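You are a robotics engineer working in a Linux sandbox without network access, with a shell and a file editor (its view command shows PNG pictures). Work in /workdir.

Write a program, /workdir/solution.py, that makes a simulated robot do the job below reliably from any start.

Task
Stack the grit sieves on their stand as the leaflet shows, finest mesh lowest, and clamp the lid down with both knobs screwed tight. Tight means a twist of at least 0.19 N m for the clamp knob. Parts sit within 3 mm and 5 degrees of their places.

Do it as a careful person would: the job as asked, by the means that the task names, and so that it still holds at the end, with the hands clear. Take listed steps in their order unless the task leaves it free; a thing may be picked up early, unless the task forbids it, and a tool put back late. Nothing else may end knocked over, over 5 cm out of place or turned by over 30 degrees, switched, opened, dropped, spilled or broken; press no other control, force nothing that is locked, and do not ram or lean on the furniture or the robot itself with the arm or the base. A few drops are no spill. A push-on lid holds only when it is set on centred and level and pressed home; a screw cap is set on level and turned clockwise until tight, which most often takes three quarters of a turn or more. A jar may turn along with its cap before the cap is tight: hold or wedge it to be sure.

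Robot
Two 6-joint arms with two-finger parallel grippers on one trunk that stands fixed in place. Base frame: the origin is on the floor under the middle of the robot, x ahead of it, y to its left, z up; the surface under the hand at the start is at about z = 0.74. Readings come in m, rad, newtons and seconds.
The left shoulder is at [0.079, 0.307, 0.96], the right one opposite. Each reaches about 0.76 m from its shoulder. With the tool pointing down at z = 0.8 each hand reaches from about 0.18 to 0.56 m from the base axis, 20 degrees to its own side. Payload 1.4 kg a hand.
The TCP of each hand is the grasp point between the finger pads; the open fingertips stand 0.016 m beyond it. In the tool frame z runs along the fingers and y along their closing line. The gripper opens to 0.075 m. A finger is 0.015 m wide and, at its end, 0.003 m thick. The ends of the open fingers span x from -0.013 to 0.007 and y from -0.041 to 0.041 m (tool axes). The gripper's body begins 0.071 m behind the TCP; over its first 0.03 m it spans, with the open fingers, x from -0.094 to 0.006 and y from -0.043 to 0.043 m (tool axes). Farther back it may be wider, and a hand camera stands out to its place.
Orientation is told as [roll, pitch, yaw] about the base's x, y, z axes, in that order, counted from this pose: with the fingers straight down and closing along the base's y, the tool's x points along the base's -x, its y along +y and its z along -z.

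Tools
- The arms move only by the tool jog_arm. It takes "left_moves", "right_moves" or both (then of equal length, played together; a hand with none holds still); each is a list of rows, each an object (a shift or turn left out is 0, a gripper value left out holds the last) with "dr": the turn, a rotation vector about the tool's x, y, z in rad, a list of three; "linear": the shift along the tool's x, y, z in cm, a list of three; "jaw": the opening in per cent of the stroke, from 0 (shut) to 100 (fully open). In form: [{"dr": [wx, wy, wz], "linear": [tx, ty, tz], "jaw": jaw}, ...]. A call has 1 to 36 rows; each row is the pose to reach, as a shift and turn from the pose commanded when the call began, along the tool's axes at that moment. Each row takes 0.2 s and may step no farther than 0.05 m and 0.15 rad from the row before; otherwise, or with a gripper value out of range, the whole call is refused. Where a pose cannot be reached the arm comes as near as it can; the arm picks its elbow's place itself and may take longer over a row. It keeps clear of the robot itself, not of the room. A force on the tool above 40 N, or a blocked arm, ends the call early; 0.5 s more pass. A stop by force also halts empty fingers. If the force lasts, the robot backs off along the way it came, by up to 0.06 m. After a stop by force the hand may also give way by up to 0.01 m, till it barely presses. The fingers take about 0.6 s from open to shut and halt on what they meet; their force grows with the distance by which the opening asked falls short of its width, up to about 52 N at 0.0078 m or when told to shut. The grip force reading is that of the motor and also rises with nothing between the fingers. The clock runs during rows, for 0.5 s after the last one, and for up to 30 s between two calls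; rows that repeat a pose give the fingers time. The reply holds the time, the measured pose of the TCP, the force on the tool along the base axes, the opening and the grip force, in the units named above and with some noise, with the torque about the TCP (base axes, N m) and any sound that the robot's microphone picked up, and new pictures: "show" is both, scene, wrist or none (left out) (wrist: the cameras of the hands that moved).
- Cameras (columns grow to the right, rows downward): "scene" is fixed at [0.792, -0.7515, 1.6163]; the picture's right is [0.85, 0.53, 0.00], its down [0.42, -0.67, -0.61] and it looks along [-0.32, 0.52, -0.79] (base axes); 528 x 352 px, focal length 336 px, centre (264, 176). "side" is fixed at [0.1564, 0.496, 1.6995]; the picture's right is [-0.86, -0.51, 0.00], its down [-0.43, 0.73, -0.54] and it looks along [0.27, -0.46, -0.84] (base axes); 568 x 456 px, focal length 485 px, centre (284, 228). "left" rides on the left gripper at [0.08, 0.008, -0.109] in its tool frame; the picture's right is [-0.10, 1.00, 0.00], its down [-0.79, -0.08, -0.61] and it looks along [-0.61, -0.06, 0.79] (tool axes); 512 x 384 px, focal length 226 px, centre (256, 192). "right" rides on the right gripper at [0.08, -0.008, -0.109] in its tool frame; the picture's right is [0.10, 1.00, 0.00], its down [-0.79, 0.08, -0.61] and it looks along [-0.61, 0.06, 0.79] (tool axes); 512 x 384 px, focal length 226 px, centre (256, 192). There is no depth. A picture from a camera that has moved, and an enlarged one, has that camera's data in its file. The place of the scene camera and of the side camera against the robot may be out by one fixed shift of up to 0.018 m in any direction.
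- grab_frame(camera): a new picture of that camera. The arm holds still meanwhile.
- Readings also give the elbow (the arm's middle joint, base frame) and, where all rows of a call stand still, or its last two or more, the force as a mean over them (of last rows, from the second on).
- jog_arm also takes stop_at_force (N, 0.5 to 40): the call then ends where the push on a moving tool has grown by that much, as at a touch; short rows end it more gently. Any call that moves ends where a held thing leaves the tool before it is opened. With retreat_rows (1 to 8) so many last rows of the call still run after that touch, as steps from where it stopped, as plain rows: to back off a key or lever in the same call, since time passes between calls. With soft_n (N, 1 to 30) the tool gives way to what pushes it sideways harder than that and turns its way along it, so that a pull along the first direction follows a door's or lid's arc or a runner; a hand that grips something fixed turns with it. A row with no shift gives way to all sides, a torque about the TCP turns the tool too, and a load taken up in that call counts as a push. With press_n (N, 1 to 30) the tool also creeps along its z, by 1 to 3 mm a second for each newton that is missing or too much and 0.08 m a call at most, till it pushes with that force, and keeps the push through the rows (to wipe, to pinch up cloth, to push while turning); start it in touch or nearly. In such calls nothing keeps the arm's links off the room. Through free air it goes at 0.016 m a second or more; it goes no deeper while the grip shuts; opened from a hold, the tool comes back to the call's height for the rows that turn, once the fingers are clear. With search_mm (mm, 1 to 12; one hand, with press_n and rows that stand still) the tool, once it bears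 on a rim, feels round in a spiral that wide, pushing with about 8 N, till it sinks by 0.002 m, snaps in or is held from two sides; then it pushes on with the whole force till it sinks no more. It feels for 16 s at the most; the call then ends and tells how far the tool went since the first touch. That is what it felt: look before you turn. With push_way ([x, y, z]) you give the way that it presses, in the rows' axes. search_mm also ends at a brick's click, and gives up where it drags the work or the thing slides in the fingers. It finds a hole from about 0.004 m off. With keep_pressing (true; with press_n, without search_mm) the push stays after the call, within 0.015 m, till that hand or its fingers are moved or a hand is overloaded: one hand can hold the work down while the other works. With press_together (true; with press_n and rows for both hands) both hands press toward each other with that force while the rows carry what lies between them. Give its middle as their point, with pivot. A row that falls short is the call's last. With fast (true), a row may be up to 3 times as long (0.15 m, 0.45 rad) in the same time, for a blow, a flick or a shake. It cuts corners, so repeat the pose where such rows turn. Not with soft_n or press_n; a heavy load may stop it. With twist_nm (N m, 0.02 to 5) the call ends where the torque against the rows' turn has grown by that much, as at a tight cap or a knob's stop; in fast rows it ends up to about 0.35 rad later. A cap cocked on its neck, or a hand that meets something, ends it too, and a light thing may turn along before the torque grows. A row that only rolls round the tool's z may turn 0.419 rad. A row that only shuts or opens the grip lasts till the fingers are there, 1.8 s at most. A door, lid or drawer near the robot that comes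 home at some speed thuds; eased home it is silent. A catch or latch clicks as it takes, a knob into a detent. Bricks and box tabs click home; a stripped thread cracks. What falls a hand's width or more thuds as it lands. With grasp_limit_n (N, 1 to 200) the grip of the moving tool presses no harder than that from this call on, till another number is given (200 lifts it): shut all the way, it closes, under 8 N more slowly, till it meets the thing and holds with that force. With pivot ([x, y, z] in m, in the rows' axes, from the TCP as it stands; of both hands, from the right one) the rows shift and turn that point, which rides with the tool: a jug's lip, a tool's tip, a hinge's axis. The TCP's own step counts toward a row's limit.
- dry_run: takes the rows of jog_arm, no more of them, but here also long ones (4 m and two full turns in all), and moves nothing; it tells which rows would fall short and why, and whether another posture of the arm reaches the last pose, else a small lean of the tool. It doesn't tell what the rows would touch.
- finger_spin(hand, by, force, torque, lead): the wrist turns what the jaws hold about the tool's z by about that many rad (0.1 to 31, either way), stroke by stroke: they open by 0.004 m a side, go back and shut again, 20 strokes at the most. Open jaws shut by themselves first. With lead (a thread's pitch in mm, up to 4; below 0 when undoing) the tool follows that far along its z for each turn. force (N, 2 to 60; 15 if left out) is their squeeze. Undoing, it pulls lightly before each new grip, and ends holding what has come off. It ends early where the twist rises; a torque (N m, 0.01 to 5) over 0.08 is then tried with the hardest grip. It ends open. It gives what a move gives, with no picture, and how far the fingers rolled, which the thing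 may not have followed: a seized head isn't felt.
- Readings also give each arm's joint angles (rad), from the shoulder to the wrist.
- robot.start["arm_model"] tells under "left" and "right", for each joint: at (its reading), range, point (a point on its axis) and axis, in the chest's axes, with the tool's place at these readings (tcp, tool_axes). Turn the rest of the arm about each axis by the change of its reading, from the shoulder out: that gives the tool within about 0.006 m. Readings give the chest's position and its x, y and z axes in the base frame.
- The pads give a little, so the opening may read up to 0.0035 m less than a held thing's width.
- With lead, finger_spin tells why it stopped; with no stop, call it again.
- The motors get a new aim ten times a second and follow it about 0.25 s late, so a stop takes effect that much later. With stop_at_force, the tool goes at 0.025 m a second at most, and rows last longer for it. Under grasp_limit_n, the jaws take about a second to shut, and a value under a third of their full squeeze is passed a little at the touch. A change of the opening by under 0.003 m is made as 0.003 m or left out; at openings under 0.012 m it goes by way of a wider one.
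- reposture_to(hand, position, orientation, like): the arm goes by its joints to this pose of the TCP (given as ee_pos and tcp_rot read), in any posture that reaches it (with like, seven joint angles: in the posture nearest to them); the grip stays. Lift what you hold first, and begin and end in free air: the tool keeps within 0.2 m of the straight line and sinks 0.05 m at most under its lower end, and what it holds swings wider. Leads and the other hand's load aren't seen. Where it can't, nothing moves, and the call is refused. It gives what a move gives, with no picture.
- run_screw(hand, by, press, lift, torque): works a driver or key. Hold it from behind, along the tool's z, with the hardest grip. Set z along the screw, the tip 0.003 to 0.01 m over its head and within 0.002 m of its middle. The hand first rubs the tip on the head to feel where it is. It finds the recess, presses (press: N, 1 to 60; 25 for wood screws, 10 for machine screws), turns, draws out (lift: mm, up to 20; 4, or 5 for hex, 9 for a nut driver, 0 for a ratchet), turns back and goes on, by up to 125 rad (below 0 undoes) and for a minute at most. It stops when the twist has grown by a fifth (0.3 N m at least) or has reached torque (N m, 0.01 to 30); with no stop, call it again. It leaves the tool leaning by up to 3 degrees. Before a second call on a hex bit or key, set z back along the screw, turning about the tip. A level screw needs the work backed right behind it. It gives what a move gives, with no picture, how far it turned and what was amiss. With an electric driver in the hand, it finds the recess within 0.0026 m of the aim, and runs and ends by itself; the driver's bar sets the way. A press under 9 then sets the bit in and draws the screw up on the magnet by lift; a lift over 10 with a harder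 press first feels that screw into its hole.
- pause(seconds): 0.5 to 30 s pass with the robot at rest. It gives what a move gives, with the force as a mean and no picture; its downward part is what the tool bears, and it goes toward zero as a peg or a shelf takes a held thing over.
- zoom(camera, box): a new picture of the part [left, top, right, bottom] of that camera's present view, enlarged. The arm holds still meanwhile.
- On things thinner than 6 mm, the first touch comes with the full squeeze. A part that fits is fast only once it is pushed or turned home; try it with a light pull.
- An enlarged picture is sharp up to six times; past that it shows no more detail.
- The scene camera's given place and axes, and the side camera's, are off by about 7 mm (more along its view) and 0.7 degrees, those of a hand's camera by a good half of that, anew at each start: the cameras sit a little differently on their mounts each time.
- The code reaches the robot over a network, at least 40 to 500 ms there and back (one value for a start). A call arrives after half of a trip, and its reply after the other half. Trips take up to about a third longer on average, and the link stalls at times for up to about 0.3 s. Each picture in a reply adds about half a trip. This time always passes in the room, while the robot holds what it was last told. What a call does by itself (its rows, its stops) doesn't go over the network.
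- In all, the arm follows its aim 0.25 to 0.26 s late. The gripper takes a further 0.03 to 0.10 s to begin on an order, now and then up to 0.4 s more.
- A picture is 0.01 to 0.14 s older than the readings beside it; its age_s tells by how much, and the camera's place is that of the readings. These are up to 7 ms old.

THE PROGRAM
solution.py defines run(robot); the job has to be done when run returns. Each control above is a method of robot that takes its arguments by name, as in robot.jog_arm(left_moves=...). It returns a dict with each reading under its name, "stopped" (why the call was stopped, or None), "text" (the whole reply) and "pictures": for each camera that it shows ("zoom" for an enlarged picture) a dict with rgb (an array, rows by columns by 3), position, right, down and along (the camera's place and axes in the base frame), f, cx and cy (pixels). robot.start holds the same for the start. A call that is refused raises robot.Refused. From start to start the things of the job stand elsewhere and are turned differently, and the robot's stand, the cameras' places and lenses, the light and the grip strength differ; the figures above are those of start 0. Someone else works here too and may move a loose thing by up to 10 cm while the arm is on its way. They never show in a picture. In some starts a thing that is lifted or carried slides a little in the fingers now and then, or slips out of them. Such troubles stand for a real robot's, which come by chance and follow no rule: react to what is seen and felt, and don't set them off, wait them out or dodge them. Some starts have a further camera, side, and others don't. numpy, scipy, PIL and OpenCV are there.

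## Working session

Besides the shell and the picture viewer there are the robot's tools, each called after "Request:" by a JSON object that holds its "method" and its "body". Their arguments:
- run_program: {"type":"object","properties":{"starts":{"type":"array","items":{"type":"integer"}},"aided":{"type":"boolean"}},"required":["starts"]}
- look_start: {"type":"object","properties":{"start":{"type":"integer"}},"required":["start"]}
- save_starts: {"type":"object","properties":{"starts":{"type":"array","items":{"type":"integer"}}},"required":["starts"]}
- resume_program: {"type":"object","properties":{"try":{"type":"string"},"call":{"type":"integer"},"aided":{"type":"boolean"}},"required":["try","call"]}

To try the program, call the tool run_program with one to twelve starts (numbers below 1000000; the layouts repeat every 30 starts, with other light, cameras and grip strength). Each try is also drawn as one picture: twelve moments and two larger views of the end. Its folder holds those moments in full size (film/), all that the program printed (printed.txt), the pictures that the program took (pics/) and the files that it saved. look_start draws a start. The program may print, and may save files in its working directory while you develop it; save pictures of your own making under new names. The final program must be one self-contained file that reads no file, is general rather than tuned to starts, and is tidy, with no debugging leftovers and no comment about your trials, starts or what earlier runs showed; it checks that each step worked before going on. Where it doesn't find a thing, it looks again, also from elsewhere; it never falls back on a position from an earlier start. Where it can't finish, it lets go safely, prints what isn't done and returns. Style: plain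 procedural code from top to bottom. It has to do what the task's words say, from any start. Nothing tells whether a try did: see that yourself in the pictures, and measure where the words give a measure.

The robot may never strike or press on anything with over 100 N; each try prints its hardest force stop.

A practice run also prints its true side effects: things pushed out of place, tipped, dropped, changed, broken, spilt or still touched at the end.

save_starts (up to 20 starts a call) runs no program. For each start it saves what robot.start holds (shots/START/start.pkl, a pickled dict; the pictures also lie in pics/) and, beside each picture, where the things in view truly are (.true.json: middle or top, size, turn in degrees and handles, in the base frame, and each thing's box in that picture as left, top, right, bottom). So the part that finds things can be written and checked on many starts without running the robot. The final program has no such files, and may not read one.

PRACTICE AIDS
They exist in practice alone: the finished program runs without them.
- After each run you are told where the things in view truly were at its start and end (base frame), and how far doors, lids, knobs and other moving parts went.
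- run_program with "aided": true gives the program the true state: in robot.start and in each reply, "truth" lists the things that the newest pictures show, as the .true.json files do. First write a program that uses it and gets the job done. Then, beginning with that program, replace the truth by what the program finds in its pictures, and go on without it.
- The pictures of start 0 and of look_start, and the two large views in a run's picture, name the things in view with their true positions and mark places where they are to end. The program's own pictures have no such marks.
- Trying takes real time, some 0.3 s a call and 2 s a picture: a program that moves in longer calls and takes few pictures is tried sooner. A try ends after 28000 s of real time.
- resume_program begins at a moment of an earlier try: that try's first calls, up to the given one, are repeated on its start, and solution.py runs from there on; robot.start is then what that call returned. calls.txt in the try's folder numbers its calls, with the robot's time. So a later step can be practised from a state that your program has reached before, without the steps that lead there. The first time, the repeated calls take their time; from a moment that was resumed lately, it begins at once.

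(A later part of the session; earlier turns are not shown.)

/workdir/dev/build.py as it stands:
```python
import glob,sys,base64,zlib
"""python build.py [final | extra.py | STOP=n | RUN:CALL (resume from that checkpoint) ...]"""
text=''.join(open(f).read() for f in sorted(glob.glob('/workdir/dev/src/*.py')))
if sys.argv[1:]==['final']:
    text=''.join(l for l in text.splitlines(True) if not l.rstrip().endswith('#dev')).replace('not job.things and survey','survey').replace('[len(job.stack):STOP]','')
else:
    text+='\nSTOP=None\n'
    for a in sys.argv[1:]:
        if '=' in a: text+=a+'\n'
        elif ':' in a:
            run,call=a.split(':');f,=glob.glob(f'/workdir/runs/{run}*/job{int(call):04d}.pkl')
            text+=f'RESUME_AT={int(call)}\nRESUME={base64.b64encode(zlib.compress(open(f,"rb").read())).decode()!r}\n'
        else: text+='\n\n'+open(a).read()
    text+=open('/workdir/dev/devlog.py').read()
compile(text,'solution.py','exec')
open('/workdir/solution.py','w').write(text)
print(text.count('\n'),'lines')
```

```bash
cd /workdir/dev; export OMP_NUM_THREADS=1; sed -n '1,/plan knob/p' ../runs/035_start159/trace.txt | grep -E "plan|down|rock|MOVED|FALL|NOT" | cut -c1-120; python st.py 034 | cut -c1-220; python d2.py 034 2>/dev/null | tail -3
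```

```text
560 MOVED bar [0.47 0.138] [0.59 0.095 0.739] score 0.555
560 plan bar left stops 0 ease 0.0188 -0.0225 pitch 35.0 off [-0.008 0] to [0.472 0.138 0.961]
581 down [-0.2 -0.1 -2.1] tilt 0.199
583 down [0 -0.1 0.2] tilt 0.218
587 plan knob right stops 0 ease 0.852 0.768 pitch 40.0 off [-0.008 0] to [0.474 0.059 0.981]
== 034_start158 nob bears a twist of 0.32 N m.
A knob bears a twist of 0.35 N m.
The sieves are stacked and clamped.
  95 pan    l45  m m d[-0.6 -0.9 -0.2]0.0
 117 frame  l40  m m m d[-0.1 -0.3 0.5]0.1 l[-0.363 1.5 0]
 146 red in l10  m m d[1.0 -0.7 1.6]0.4
 165 frame  l35  m m d[0.8 -1.4 0.7]0.4 l[0.319 1.5 0]
 190 yellow l35  MOVED(yellow 70)
 199 yellow l20  m m m m d[0.9 -0.5 1.6]0.2
 228 frame  l25  m m d[0.3 -0 0.7]0.4 l[0.487 0.235 -0]
 252 green  l15  m m m d[-1.1 0.4 1.7]0.3
 275 frame  l25  m m m m m d[-0.1 -0.8 0.7]0.3 l[1.8 1.1 -0]
 308 blue i r50  SOUND heard: thud DROPPED blue insert [0.481 -0.001 1.0] MOVED(blue 39)
 326 blue i l25  m m m m d[0.9 0 0.7]0.2
 354 collar l20  SOUND heard: thud DROPPED collar [0.456 0.336 1.0] MOVED(collar 39)
 366 collar l20  m m m d[1.0 -0.9 0.3]0.5 l[-1.6 0.713 -0]
 393 lid    l45  m m d[0.8 1.3 0.7]0.1 l[-0.858 -0.088 0] l[-1.4 0.686 0] l[-0.095 -0.731 0] l[0.482 -0.143 0]
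 419 bar    r40  m m m m m d[0.4 1.0 1.2]0.3 d[1.3 0.9 -0.6]0.3
 471 knob   r20* d[0.4 2.2 -0.2]0.1
 489 knob   l30  m m m d[0.4 -0.2 -0]0.0
 512 knob   r40  m m d[0.4 -0.1 0.2]0.3
 537 tighte l30  TIGHT turns 6.0 idle 0.0225 [0.321 0.32] [1.5 0 1.1]
 665 tighte l30  TIGHT turns 6.0 idle 0.0312 [0.419 0.351] [1.0 -0.5 0.1] real time 3458.9 cpu 177.4
== 034_start159 , could not seat the bar. Left to do: seat the bar, seat the knob, seat the knob, tighten the knobs.
  65 pan    r35  m m m m m m d[-0.8 -0.6 1.0]0.3
 111 frame  r35  m m m m m m d[0.4 -0.3 0.7]0.1 l[-0.049 -0.134 0]
 152 red in r45  m m m m d[0.2 0.4 1.6]0.2
 177 frame  l30  m m d[-0.1 0.4 -0.1]0.2 l[-0.175 -0.389 0]
 204 yellow l35  m m d[0.4 -0.1 1.5]0.2
 225 frame  l30  m m d[0.6 -0.2 1.1]0.3 l[0.471 0.616 -0]
 248 green  l10  m m d[-0.8 0.1 0.8]0.1
 271 frame  l35  m m d[-0.8 0.1 0.6]0.3 l[0.427 0.127 -0]
 294 blue i r45  m m d[1.7 0.8 1.2]0.3
 314 collar l15  m m d[-0.3 0.9 0.4]0.2 l[0.244 -0.719 -0]
 340 lid    r45  m m m d[1.3 1.0 -0.4]0.1 l[-1.3 -2.4 0] l[0.816 0.884 0] l[0.752 0.623 0] l[0.513 -1.2 0]
 375 bar    r40* d[3.0 0.5 0.2]0.3
 394 bar    r65  m m m d[0.6 10.7 2.9]6.6 m m m m m m d[0.3 1.2 7.8]1.6 m m m m d[0.3 -4.5 7.9]2.3 m m m m m d[1.4 3.2 1.3]0.9 d[2.6 1.4 -2.0]1.3 SOUND heard: thud FALLEN bar 0.604 [0.396 0.171 0.982] 2.7
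 534 bar    l50  FALLEN bar 0.403 [0.426 0.142 0.742] 6.4
 548 bar    r50  none FALLEN bar 0.448 [0.401 0.142 0.78] 9.8
 561 bar    r65  FALLEN bar 0.452 [0.417 0.141 0.753] 10.9 real time 1595.6 cpu 175.2
== 034_start161 nob bears a twist of 0.33 N m.
A knob bears a twist of 0.39 N m.
The sieves are stacked and clamped.
  99 pan    r30  m m m m m d[-0.5 -0.5 0.4]0.3
 131 frame  l30  m m m m m d[0.6 1.3 0.5]0.2 l[-0.713 -0.458 0]
 167 red in r40  m m m d[1.2 0.9 1.0]0.1
 189 frame  l30  m m d[0.1 0.1 0.1]0.1 l[0.14 -1.2 -0]
 211 yellow r50  m m d[0.3 -0.2 1.5]0.4
 232 frame  l30  m m m d[-0 -0.2 0.5]0.1 l[-0.948 -0.765 0]
 259 green  l15  m m m m d[0 0.1 0.5]0.1
 286 frame  l25  m m m m m d[-0.3 -1.0 0.6]0.1 l[0.856 0.843 -0]
 322 blue i r45  m m m m m m d[1.3 0.2 1.1]0.2
 359 collar l20  m m m m d[0.3 0.5 1.5]0.1 l[-1.2 -0.695 -0]
 391 lid    r45  m m m d[0.7 0.5 -0.3]0.3 l[-0.188 -1.6 -0] l[0.471 0.113 -0]
 417 bar    l45  m m m m m d[-0.1 -0.2 -0.6]0.1 d[-0.1 -0.3 -0.7]0.1
 456 knob   r40  m m m m d[0.5 0.2 0.2]0.1
 482 knob   r5 * d[1.2 -2.2 -0.8]0.2
 500 knob   l25  m m none m m m m d[-0.8 0.3 -0.6]0.1
 542 tighte l40  TIGHT turns 6.0 idle 0.00907 [0.347 0.33] [0.3 -1.1 -0.6]
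 667 tighte l25  TIGHT turns 6.0 idle 0.0246 [0.347 0.388] [0.7 -0.5 1.5] real time 3343.7 cpu 167.8
== 034_start165 nob bears a twist of 0.43 N m.
A knob bears a twist of 0.35 N m.
The sieves are stacked and clamped.
  48 pan    l40  m m m d[-0.8 0.1 0.4]0.2
  74 frame  r35  m m m d[-0.1 -1.1 2.0]0.2 l[0.464 0.507 0]
 103 red in r40  m m d[0.7 0.7 0.8]0.2
 122 frame  l40  MOVED(frame 59)
 133 frame  l40  m m m d[2.3 0.2 1.0]0.3 l[-1.2 0.193 0]
 162 yellow r40  m m m m d[0.8 0.6 1.5]0.0
 190 frame  l40  m m d[-0.2 0.2 1.1]0.1 l[0.577 -0.878 -0]
 214 green  r45  m m m d[1.1 0.3 1.6]0.2
 239 frame  l45  m m m d[-0.8 0.5 1.9]0.1 l[0.653 -0.526 -0]
 267 blue i r45  m m m d[-0 0.7 1.4]0.3
 292 collar l45  m m m m d[0.2 0.3 1.3]0.1 l[0.146 0.118 -0]
 324 lid    r50  m m m d[1.0 2.3 0.5]0.2 l[-0.43 -3.6 -0] l[-0.955 -1.1 -0] l[-0.423 -0.511 -0] l[0.51 0.76 0]
 358 bar    l40* d[3.7 -0.2 -0.1]0.2
 378 bar    l80  m m m m m d[0.5 -1.2 0.9]0.4 d[0.1 -1.6 -0.1]1.0
 418 knob   r45  m m m d[0.3 -0.2 0.1]0.2
 444 knob   r0 * d[-0.6 -1.2 -0.3]0.2
 462 knob   l45  m m m m m m d[0.6 -0.5 -0.4]0.2
 498 tighte r55  TIGHT turns 6.0 idle 0.0202 [0.309 0.435] [1.8 -2.1 0.2]
 619 tighte l55  TIGHT turns 6.0 idle 0.0252 [0.313 0.352] [0.4 -0.8 1.2] real time 3798.6 cpu 136.1
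== 034_start166 nob bears a twist of 0.47 N m.
A knob bears a twist of 0.38 N m.
The sieves are stacked and clamped.
  48 pan    l30  m m d[0.7 1.1 2.9]0.9
  69 frame  l30  m m d[-0.1 0 0.4]0.1 l[0.464 0.732 -0]
  92 red in r40  m m m d[-0.1 0.6 1.7]0.3
 116 frame  l30  MOVED(frame 61)
 124 frame  l30  m m m m m d[0.4 -0.2 -0.7]0.1 l[-1.1 -1.6 -0]
 161 yellow l15  m m d[-0.4 0.3 0.3]0.0
 181 frame  l30  m m m d[1.0 -0.6 0.2]0.4 l[-0.14 0.161 -0]
 208 green  l25  m m d[0.3 -0.2 0.3]0.1
 228 frame  l40  m m d[0.1 -0.1 0.4]0.4 l[0.12 -0.493 -0]
 249 blue i r45  m m m m m d[-0.5 0.4 2.1]0.3
 280 collar l20  m m m d[0.1 0.1 0.1]0.1 l[0.231 -0.201 -0]
 308 lid    r45  m m d[0.2 0.1 -0.3]0.2 l[-0.071 -1.1 0] l[-0.798 1.9 0] l[-0.727 -1.5 0] l[0.43 0.009 0]
 337 bar    l50  d[2.4 -2.2 0.2]0.5
 357 bar    l30* d[-0.2 -0.4 0]0.2
 375 bar    r65  m m m d[-0.3 0.6 0.3]0.2 d[0.5 1.0 0.8]0.6
 406 knob   l40  m m m d[1.0 -0.1 -0.2]0.1
 432 knob   l40  m m m d[1.0 -0.7 -0.6]0.2
 456 tighte l30  TIGHT turns 6.0 idle 0.0309 [0.327 0.471] [-1.4 -2.1 1.2]
 575 tighte l40  TIGHT turns 6.1 idle 0.0296 [0.425 0.377] [-0.6 -2.0 2.0] real time 3474.2 cpu 124.0
== 034_start167 nob bears a twist of 0.47 N m.
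A knob bears a twist of 0.38 N m.
The sieves are stacked and clamped.
  48 pan    r40  m m m d[1.1 -0.6 2.3]0.2
  72 frame  l35  m m m d[0.5 -0.5 1.4]0.3 l[-1.3 0.946 -0]
 101 red in l45  m m m m d[1.4 -0.6 0.7]0.4
 128 frame  l30  m m d[1.7 -0.4 -0]0.2 l[-1.6 -0.828 -0]
 151 yellow l10  m m d[0 0.1 0.8]0.4
 170 frame  l30  m m m d[0.8 1.6 0.3]0.3 l[0.019 -1.9 -0]
 198 green  l45  m m m m m d[-0.4 -0.1 0.7]0.3
 228 frame  l40  m m d[1.3 -1.5 -0.6]0.2 l[-2.3 0.809 -0]
 251 blue i l20  m m d[-0.3 -1.1 0.8]0.3
 271 collar l20  m m d[-0 0.7 -0.1]0.0 l[0.43 -1.7 -0]
 296 lid    r50  m m d[-0.1 -0.6 -0]0.1 l[0.723 -0.32 0] l[1.5 -1.2 0] l[-0.382 -0.974 0] l[0.34 0.971 0]
 325 bar    r45  m m m d[0.7 0.5 -0.4]0.3 d[1.1 4.8 -1.8]0.3
 356 knob   l25  m m m d[0.4 -0.4 -0]0.1
 379 knob   r45  m m m d[-0.2 -0.2 -0.2]0.1
 404 tighte l30  TIGHT turns 6.0 idle 0.0204 [0.413 0.467] [0.1 -2.6 2.2]
 524 tighte l30  TIGHT turns 6.0 idle 0.0256 [0.281 0.382] [-0.6 0.3 1.6] real time 3550.4 cpu 112.7
== 034_start168 nob bears a twist of 0.45 N m.
A knob bears a twist of 0.45 N m.
The sieves are stacked and clamped.
  58 pan    r30  m m m d[0.4 -0.3 2.0]0.2
  82 frame  l30  m m d[-1.1 -0.4 0.6]0.0 l[0.137 0.752 0]
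 108 red in r35  m m m d[0.5 -0.2 0.9]0.3
 132 frame  l35  m m m d[0.1 0.8 0.5]0.3 l[0.379 -1.1 -0]
 163 yellow l40  m m m m m d[0.8 -0.5 1.1]0.2
 195 frame  r45  m m m d[0.8 0.9 0.1]0.0 l[0.246 -2.4 -0]
 225 green  l35  m m m d[-0.2 0.4 1.4]0.1
 250 frame  l35  m m d[0.5 0.5 1.0]0.0 l[-0.232 -1.0 -0]
 274 blue i r40  m m m d[0 -0.1 1.1]0.1
 297 collar l40  m m m m d[0.3 -0.3 -0.2]0.1 l[0.286 0.694 0]
 328 lid    r45  m m d[0.5 1.2 0.3]0.2 l[-0.248 -2.4 0] l[-0.373 0.918 0] l[0.329 -0.629 0] l[0.712 -0.133 0]
 357 bar    l40* d[0.8 -0.5 0.7]0.4
 377 bar    r70  m m d[-0.3 1.3 -1.2]0.6 d[-0 2.4 -0.3]0.4
 404 knob   r0 * d[-1.2 -0.7 -0.5]0.2
 422 knob   l40  m m m m d[0.3 0.1 0.2]0.1
 453 knob   r40  m m m m d[-0.2 0.5 0.1]0.1
 482 tighte l45  TIGHT turns 6.0 idle 0.0214 [0.312 0.454] [0.2 -1.8 0.2]
 606 tighte r45  TIGHT turns 6.1 idle 0.0251 [0.444 0.454] [1.4 -0.2 1.8] real time 3463.0 cpu 122.9
== 034_start169 nob bears a twist of 0.36 N m.
A knob bears a twist of 0.33 N m.
The sieves are stacked and clamped.
  61 pan    r30  m m d[0.1 0.9 1.0]0.2
  82 frame  r30  m m d[-0.5 0.3 0.7]0.1 l[0.636 0.073 0]
 104 red in r0   m m d[0.2 -0.6 0.9]0.2
 122 frame  r40  m m d[-0.4 0.7 1.5]0.2 l[0.319 -0.552 0]
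 147 yellow r0   m m d[0.3 -0.1 1.5]0.2
 167 frame  r25  MOVED(frame 65)
 169 frame  r25  m m d[-0.1 0 1.2]0.1 l[0.116 -0.305 -0]
 193 green  r0   m m m m d[-0.1 -0.1 0.7]0.1
 220 frame  l55  d[2.2 0.1 -0.1]0.3
 239 frame  l0 * d[-1.2 0.2 -0.7]0.2
 258 frame  r0   m m m d[-0.1 0.2 -0.1]0.5 l[0.58 0.168 -0]
 286 blue i r10  m m d[0.2 -0.8 0.4]0.1
 304 collar r45  m m d[-0.2 0.4 0.1]0.1 l[0.474 0.99 0]
 329 lid    r20  m m m d[-0.7 0.3 0.7]0.1 l[1.3 -0.151 -0] l[-0.775 0.881 -0] l[0.672 -0.675 -0] l[-0.116 0.064 -0]
 361 bar    r20  m m d[0.5 0.9 -2.8]2.5 m m m m STOP d[1.0 0.3 7.1]1.0 m m m m d[1.1 0.2 0.8]0.1 d[1.1 -0.3 0.5]1.1
 427 knob   r30  m m m d[0.6 0 -0.5]0.0
 452 knob   r15  m m m d[-0 -0.1 -0.6]0.0
 475 tighte r30  TIGHT turns 6.0 idle 0.0388 [0.305 0.359] [-0.2 -1.2 2.1]
 601 tighte r10  TIGHT turns 6.0 idle 0.0377 [0.313 0.332] [-0.6 -0.5 0.6] real time 3310.9 cpu 121.0
== 034_start174 nob bears a twist of 0.40 N m.
A knob bears a twist of 0.34 N m.
The sieves are stacked and clamped.
  48 pan    l30  m m m d[-0.2 0.9 1.0]0.1
  73 frame  l30  m m d[0.3 0.4 0.5]0.1 l[-0.646 -1.3 0]
  96 red in l35  m m m d[1.5 -0.7 1.2]0.1
 120 frame  l30  m m d[0.3 -1.2 0.4]0.1 l[0.454 0.577 -0]
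 145 yellow l10  m m m m m m d[0.8 0.6 0.8]0.2
 181 frame  l30  m m m d[0.3 -0.7 -0.2]0.1 l[-0.324 0.125 0]
 209 green  l5   m m d[0.1 -1.1 0.6]0.1
 229 frame  l30  m m d[-0.5 -0.1 0.1]0.1 l[1.1 -1.0 -0]
 254 blue i r45  m m d[-1.9 0.4 2.0]0.1
 275 collar l15  m m d[-0.5 -1.2 0]0.2 l[0.557 0.991 -0]
 301 lid    l40  m m m d[-0.3 0 -0.2]0.1 l[0.154 -1.2 0] l[-0.634 0.66 0] l[0.292 -0.243 0]
 331 bar    l45  m m d[-0.7 0.6 -0.1]0.1 d[-0.3 0 0.1]0.4
 358 knob   r0 * d[-1.4 -1.0 -0.4]0.1
 377 knob   l20  m m m m d[-0.4 -0.1 -0.3]0.1
 406 knob   r40  MOVED(knob 53)
 414 knob   r40  m m m d[-0.1 -0 -0.2]0.0
 440 tighte l20  TIGHT turns 6.0 idle 0.0332 [0.316 0.401] [-0.6 -1.0 0.5]
 562 tighte l25  TIGHT turns 6.0 idle 0.0277 [0.315 0.339] [0.2 -2.5 1.7] real time 3330.0 cpu 117.4
== 034_start175 nob bears a twist of 0.42 N m.
A knob bears a twist of 0.36 N m.
The sieves are stacked and clamped.
  95 pan    l35  m m d[0.2 -0.4 1.2]0.2
 117 frame  l30  m m d[-0.6 0.6 0.3]0.1 l[0.11 -0.943 0]
 140 red in l0   m m d[1.7 -0 1.2]0.1
 160 frame  l30  m m d[0.5 0.1 0.9]0.1 l[-0.754 -0.506 0]
 184 yellow l5   m m m d[-0.8 -1.0 1.6]0.0
 207 frame  l30  DROPPED frame [0.289 0.478 0.848] MOVED(frame 18)
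 217 frame  l30  m m d[-0.5 0.5 0.7]0.0 l[1.5 -1.1 0]
 242 green  l0   m m d[1.3 -0.2 1.2]0.4
 261 frame  l25  m m m d[0.7 0.1 0.4]0.2 l[2.6 -2.6 0]
 288 blue i l20  m m m d[-1.0 0.5 0.8]0.1
 312 collar l10  m m d[0.9 0.1 1.6]0.2 l[-2.1 0.98 -0]
 337 lid    l35  m m d[-0.8 0.2 -0.5]0.2 l[0.128 -0.628 0] l[-0.857 0.329 0] l[-0.248 -0.522 0]
 363 bar    l30* d[1.8 0.1 -0.1]0.2
 383 bar    r65  m m m d[0.5 0.5 -1.3]0.3 d[0.2 1.6 0.7]0.1
 414 knob   l15  m m d[-0.4 -0.1 -0.2]0.1
 436 knob   l40  m m m d[0.3 -0.6 -0.3]0.1
 459 tighte l10  TIGHT turns 6.0 idle 0.0158 [0.305 0.422] [0.9 -1.5 0.6]
 577 tighte l15  TIGHT turns 6.0 idle 0.0275 [0.293 0.355] [0 -0.5 5.5] real time 3381.5 cpu 163.0
== 034_start178 nsert, seat the collar, seat the lid, seat the bar, seat the knob, seat the knob, tighten the knobs.
  48 pan    l35  m m m d[0.1 0.1 2.4]1.0
  75 frame  l35  m m m d[-0.1 0.3 0.3]0.1 l[0.328 -0.297 -0]
 102 red in r15  m m d[1.1 0.2 1.5]0.4
 121 frame  r30  DROPPED frame [0.248 0.14 0.847] SOUND heard: thud real time 800.2 cpu 206.6
== 034_start182 nob bears a twist of 0.42 N m.
A knob bears a twist of 0.31 N m.
The sieves are stacked and clamped.
  66 pan    r40  m m d[-0.6 0.5 1.1]0.3
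 101 frame  r40  m m m m d[0.8 -0.3 0.3]0.1 l[-1.3 -0.539 0]
 143 red in r15  m m m d[0.1 0.1 1.6]0.2
 176 frame  r30  m m d[-0.6 0.3 0.7]0.1 l[0.863 0.184 0]
 206 yellow r10  m m m d[1.7 0.3 1.5]0.5
 237 frame  r30  m m m m d[0.2 0.9 0.5]0.4 l[-1.8 0.368 0]
 275 green  r10  m m d[0.4 0 0.9]0.1
 299 frame  l50  m m m d[0.2 -2.2 0.1]0.2 l[0.05 3.7 -0]
 328 blue i r40  m m m d[1.2 0.6 1.7]0.2
 355 collar r45  m m m d[-1.1 -0.1 0.7]0.2 l[0.984 1.8 -0]
 390 lid    r45  m m d[0.2 -0.1 0.8]0.1 l[-0.471 0.152 0] l[-1.7 -0.421 0] l[1.1 -0.171 0] l[-0.036 0.294 0] MOVED(bar 24)
 430 bar    r45* d[-0.9 0.1 0.5]0.2
 450 bar    l70  m m m m d[-0.1 -0.1 -2.9]0.3 d[0.3 -1.4 0.6]0.0
 485 knob   r25  m m m m d[-0.8 -0.4 -1.5]0.0
 518 knob   r30  m m m m d[-0.1 -0.2 1.0]0.1
 547 tighte r25  TIGHT turns 6.0 idle 0.0325 [0.333 0.424] [0.7 -0.8 3.0]
 672 tighte r30  TIGHT turns 6.0 idle 0.0181 [0.387 0.309] [-0.1 0.7 1.0] real time 3413.2 cpu 127.9
end     x [ 0.2  0.2  0.  -0.4  0.   0.2 -0.2  0.3  0.1 -0.4 -0.1] y [ 0.2  0.3  0.3 -0.  -0.2 -0.1  0.1]
      rms [0.7 1.  0.9 1.1 1.  1.  1.  1.3 1.3 1.6 1.1]
worst [2.2 1.4 2.  2.  1.4 1.4 2.2 1.4 2.  2.2 1.4]
```

```bash
cd /workdir/dev; rm -rf src_bak9; cp -r src src_bak9; python build.py final; python lint.py | cut -c1-400; cp ../solution.py final_v2.py; sed -n 1,192p ../solution.py; grep -n "#" ../solution.py | grep -v -- "-----"
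```

```text
1714 lines
unused top set()
jog undefined {'refusal'}
run undefined {'error'}
longest [(132, 1135), (133, 479), (134, 477), (134, 1222), (134, 1249), (135, 1429), (135, 1599), (136, 1202)]
[]
"""Stack the grit sieves on their stand, finest mesh lowest, and clamp the lid down with the bar and both knobs.

The hand cameras survey the table; fitting the parts' shapes to the pictures gives a map and the arms' own errors.
Each part is looked at again before it is taken, lined up with its seat by sight, lowered, and checked once let go.
The knobs are then turned stroke by stroke until the twist says that they are tight.

Lengths are in m and angles in rad unless told otherwise; a pose is a 4 x 4 matrix.
"""
from itertools import product
from types import SimpleNamespace as Record

import cv2
import numpy as np
from scipy import ndimage
from scipy.linalg import block_diag
from scipy.spatial.transform import Rotation

TABLE = 0.74
UP = np.array([0.0, 0.0, 1.0])


# ---------------------------------------------------------------- poses

def rot(axis, angle):
    """Rotation matrices about a coordinate axis, for one angle or an array of them."""
    R = np.zeros(np.shape(angle) + (3, 3))
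    i, j = (axis + 1) % 3, (axis + 2) % 3
    R[..., axis, axis] = 1
    R[..., i, i] = R[..., j, j] = np.cos(angle)
    R[..., j, i] = np.sin(angle)
    R[..., i, j] = -R[..., j, i]
    return R


def expm(v):
    return Rotation.from_rotvec(v).as_matrix()


def logm(R):
    return Rotation.from_matrix(R).as_rotvec()


def pose(R, p):
    T = np.zeros(np.broadcast_shapes(np.shape(R)[:-2], np.shape(p)[:-1]) + (4, 4))
    T[..., :3, :3], T[..., :3, 3], T[..., 3, 3] = R, p, 1
    return T


def inv(T):
    return np.linalg.inv(T)


def carry(T, points):
    return points @ T[:3, :3].T + T[:3, 3]


def shifted(T, shift):
    return pose(T[..., :3, :3], T[..., :3, 3] + shift)


def nudged(T, step, pivot):
    """T turned by step[3:] about the pivot and shifted by step[:3]."""
    turn = expm(step[3:])
    return pose(turn @ T[:3, :3], pivot + turn @ (T[:3, 3] - pivot) + step[:3])


def upright(x, y, z=TABLE, yaw=0.0):
    return pose(rot(2, yaw), [x, y, z])


def yaw_of(T):
    return np.arctan2(T[1, 0], T[0, 0])


def tilt_of(T):
    return np.arccos(np.clip(T[2, 2], -1, 1))


# ---------------------------------------------------------------- the arms

DOWN = np.diag([-1.0, 1.0, -1.0])
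Q_LOW = np.array([-2.0, -1.535, 0.035, -1.535, 0.035, -2.059])
Q_HIGH = np.array([2.0, 2.059, 3.054, 1.535, 3.106, 2.059])
UPPER, FORE, FORE_BEND, WRIST = 0.264, np.hypot(0.06, 0.245), np.arctan2(0.06, 0.245), 0.074
TCP_OFFSET = np.array([0.044, 0.0, 0.1663])
SAG = np.array([0.0058, 0.0045, 0.007])
PLAY, STROKE = 0.0026, 0.075
# An arm's errors: six joint offsets, shift and turn of its mount, shift and turn of its camera.
USUAL_ERROR = -0.014 * np.eye(18)[10]
ERROR_SD = np.array([0.01] * 3 + [0.03] * 3 + [0.004] * 3 + [0.005, 0.006, 0.002] + [0.0005] * 3 + [0.006] * 3)


def tool_rotation(yaw, pitch):
    """Fingers closing level, leaning by `pitch` from straight down toward the heading `yaw`."""
    return rot(2, yaw) @ rot(1, -np.asarray(pitch)) @ DOWN


def links(side, q):
    """Frames of the upper arm, forearm, wrist and tool on the arm's mount, for one set of joint angles or many."""
    R1 = rot(2, side * q[..., 0])
    R2 = R1 @ rot(1, q[..., 1])
    R3 = R2 @ rot(1, q[..., 2])
    R4 = R3 @ rot(1, q[..., 3])
    R6 = R4 @ rot(0, side * (q[..., 4] - np.pi / 2)) @ rot(2, side * q[..., 5])
    shoulder = 0.02 * R1[..., 0]
    elbow = shoulder + UPPER * R2[..., 2]
    wrist = elbow + R3 @ [-0.06, 0, 0.245]
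    return pose(R2, shoulder), pose(R3, elbow), pose(R4, wrist), pose(R6, wrist + WRIST * R4[..., 2] + R6 @ TCP_OFFSET)


def joints(side, T):
    """Elbow-up joint angles for tool poses on the arm's mount."""
    R = T[..., :3, :3]
    hub = T[..., :3, 3] - R @ TCP_OFFSET
    heading = np.arctan2(hub[..., 1], hub[..., 0])
    M = rot(2, -heading) @ R
    swing = -np.arcsin(np.clip(M[..., 1, 2], -1, 1))
    pitch = np.arctan2(M[..., 0, 2], M[..., 2, 2]) % (2 * np.pi)
    roll = np.arctan2(M[..., 1, 0], M[..., 1, 1])
    r = np.hypot(hub[..., 0], hub[..., 1]) - 0.02 - WRIST * np.sin(pitch)
    z = hub[..., 2] - WRIST * np.cos(pitch)
    bend = np.arccos(np.clip((r * r + z * z - UPPER ** 2 - FORE ** 2) / (2 * UPPER * FORE), -1, 1))
    lift = np.arctan2(r, z) - np.arctan2(FORE * np.sin(bend), UPPER + FORE * np.cos(bend))
    bend = bend + FORE_BEND
    return np.stack([side * heading, lift, bend, pitch - lift - bend, side * swing + np.pi / 2, side * roll], -1)


def joint_room(q):
    """How far joint angles are from the nearest limit or a stretched elbow; below 0 is out of reach."""
    return np.minimum(np.minimum(q - Q_LOW, Q_HIGH - q).min(-1), (q[..., 2] - FORE_BEND - 0.2) / 2)


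def mount(side, error=np.zeros(18)):
    return pose(expm(error[9:12]), error[6:9] + [0.06, -0.3 * side, 0.96])


def give(q, error, play):
    """How far the links stand from what their motors read."""
    offset = np.zeros(q.shape) + error[:6]
    offset[..., 0] += play
    offset[..., 1:4] += SAG * np.sin(np.cumsum(q[..., 1:4], -1))
    return offset


def true_links(arm, q):
    return [mount(arm.side, arm.error) @ T for T in links(arm.side, q + give(q, arm.error, arm.play))]


def tool_pose(arm):
    return true_links(arm, arm.q)[3]


def held_pose(arm):
    return tool_pose(arm) @ inv(arm.hold)


def camera_poses(arm, q, play, error):
    tool = mount(arm.side, error) @ links(arm.side, q + give(q, error, play))[3]
    return tool @ pose(expm(error[15:]), error[12:15]) @ arm.eye


def motor_angles(arm, T):
    """The joint readings that bring the true tool to the poses T."""
    q = joints(arm.side, inv(mount(arm.side, arm.error)) @ T)
    return q - give(q, arm.error, arm.play)


def read_pose(reply, hand):
    return pose(Rotation.from_euler('xyz', reply[hand + '_tcp_rot']).as_matrix() @ DOWN, reply[hand + '_ee_pos'])


def picture_pose(picture):
    return pose(Rotation.from_matrix(np.array([picture['right'], picture['down'], picture['along']]).T).as_matrix(),
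                picture['position'])


def new_arm(start, hand, side):
    """`lens` is the hand camera as it is given, `eye` its measured pose on the tool, `hold` the tool's pose on a held part."""
    tool, picture = read_pose(start, hand), start['pictures'][hand]
    lens = Record(T=inv(tool) @ picture_pose(picture), f=picture['f'], centre=np.array([picture['cx'], picture['cy']]),
                  size=2 * np.array([picture['cx'], picture['cy']]))
    return Record(hand=hand, side=side, q=joints(side, inv(mount(side)) @ tool), error=USUAL_ERROR, play=0.0,
                  lens=lens, eye=lens.T, width=STROKE, parked=False, part=None, hold=None)


def reading_pose(arm, q):
    return mount(arm.side) @ links(arm.side, q)[3]


def note_angles(arm, q):
    arm.play, arm.q = np.clip(arm.play - (q[0] - arm.q[0]), -PLAY, PLAY), q

88:# An arm's errors: six joint offsets, shift and turn of its mount, shift and turn of its camera.
376:        # Seen along its length, many of its points fall on the same few pixels; they count once.
474:# Colour against the table's: log of red over green, of blue over green, and of the brightness.
478:# The heights at which the boldest circle of a round part may lie.
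1588:# The twist aimed at lies well over the 0.19 N m that count as tight, and under what turns the stand on the table.
1681:# Each step: the part, its place along the stand, and the height of its foot above the table.
```

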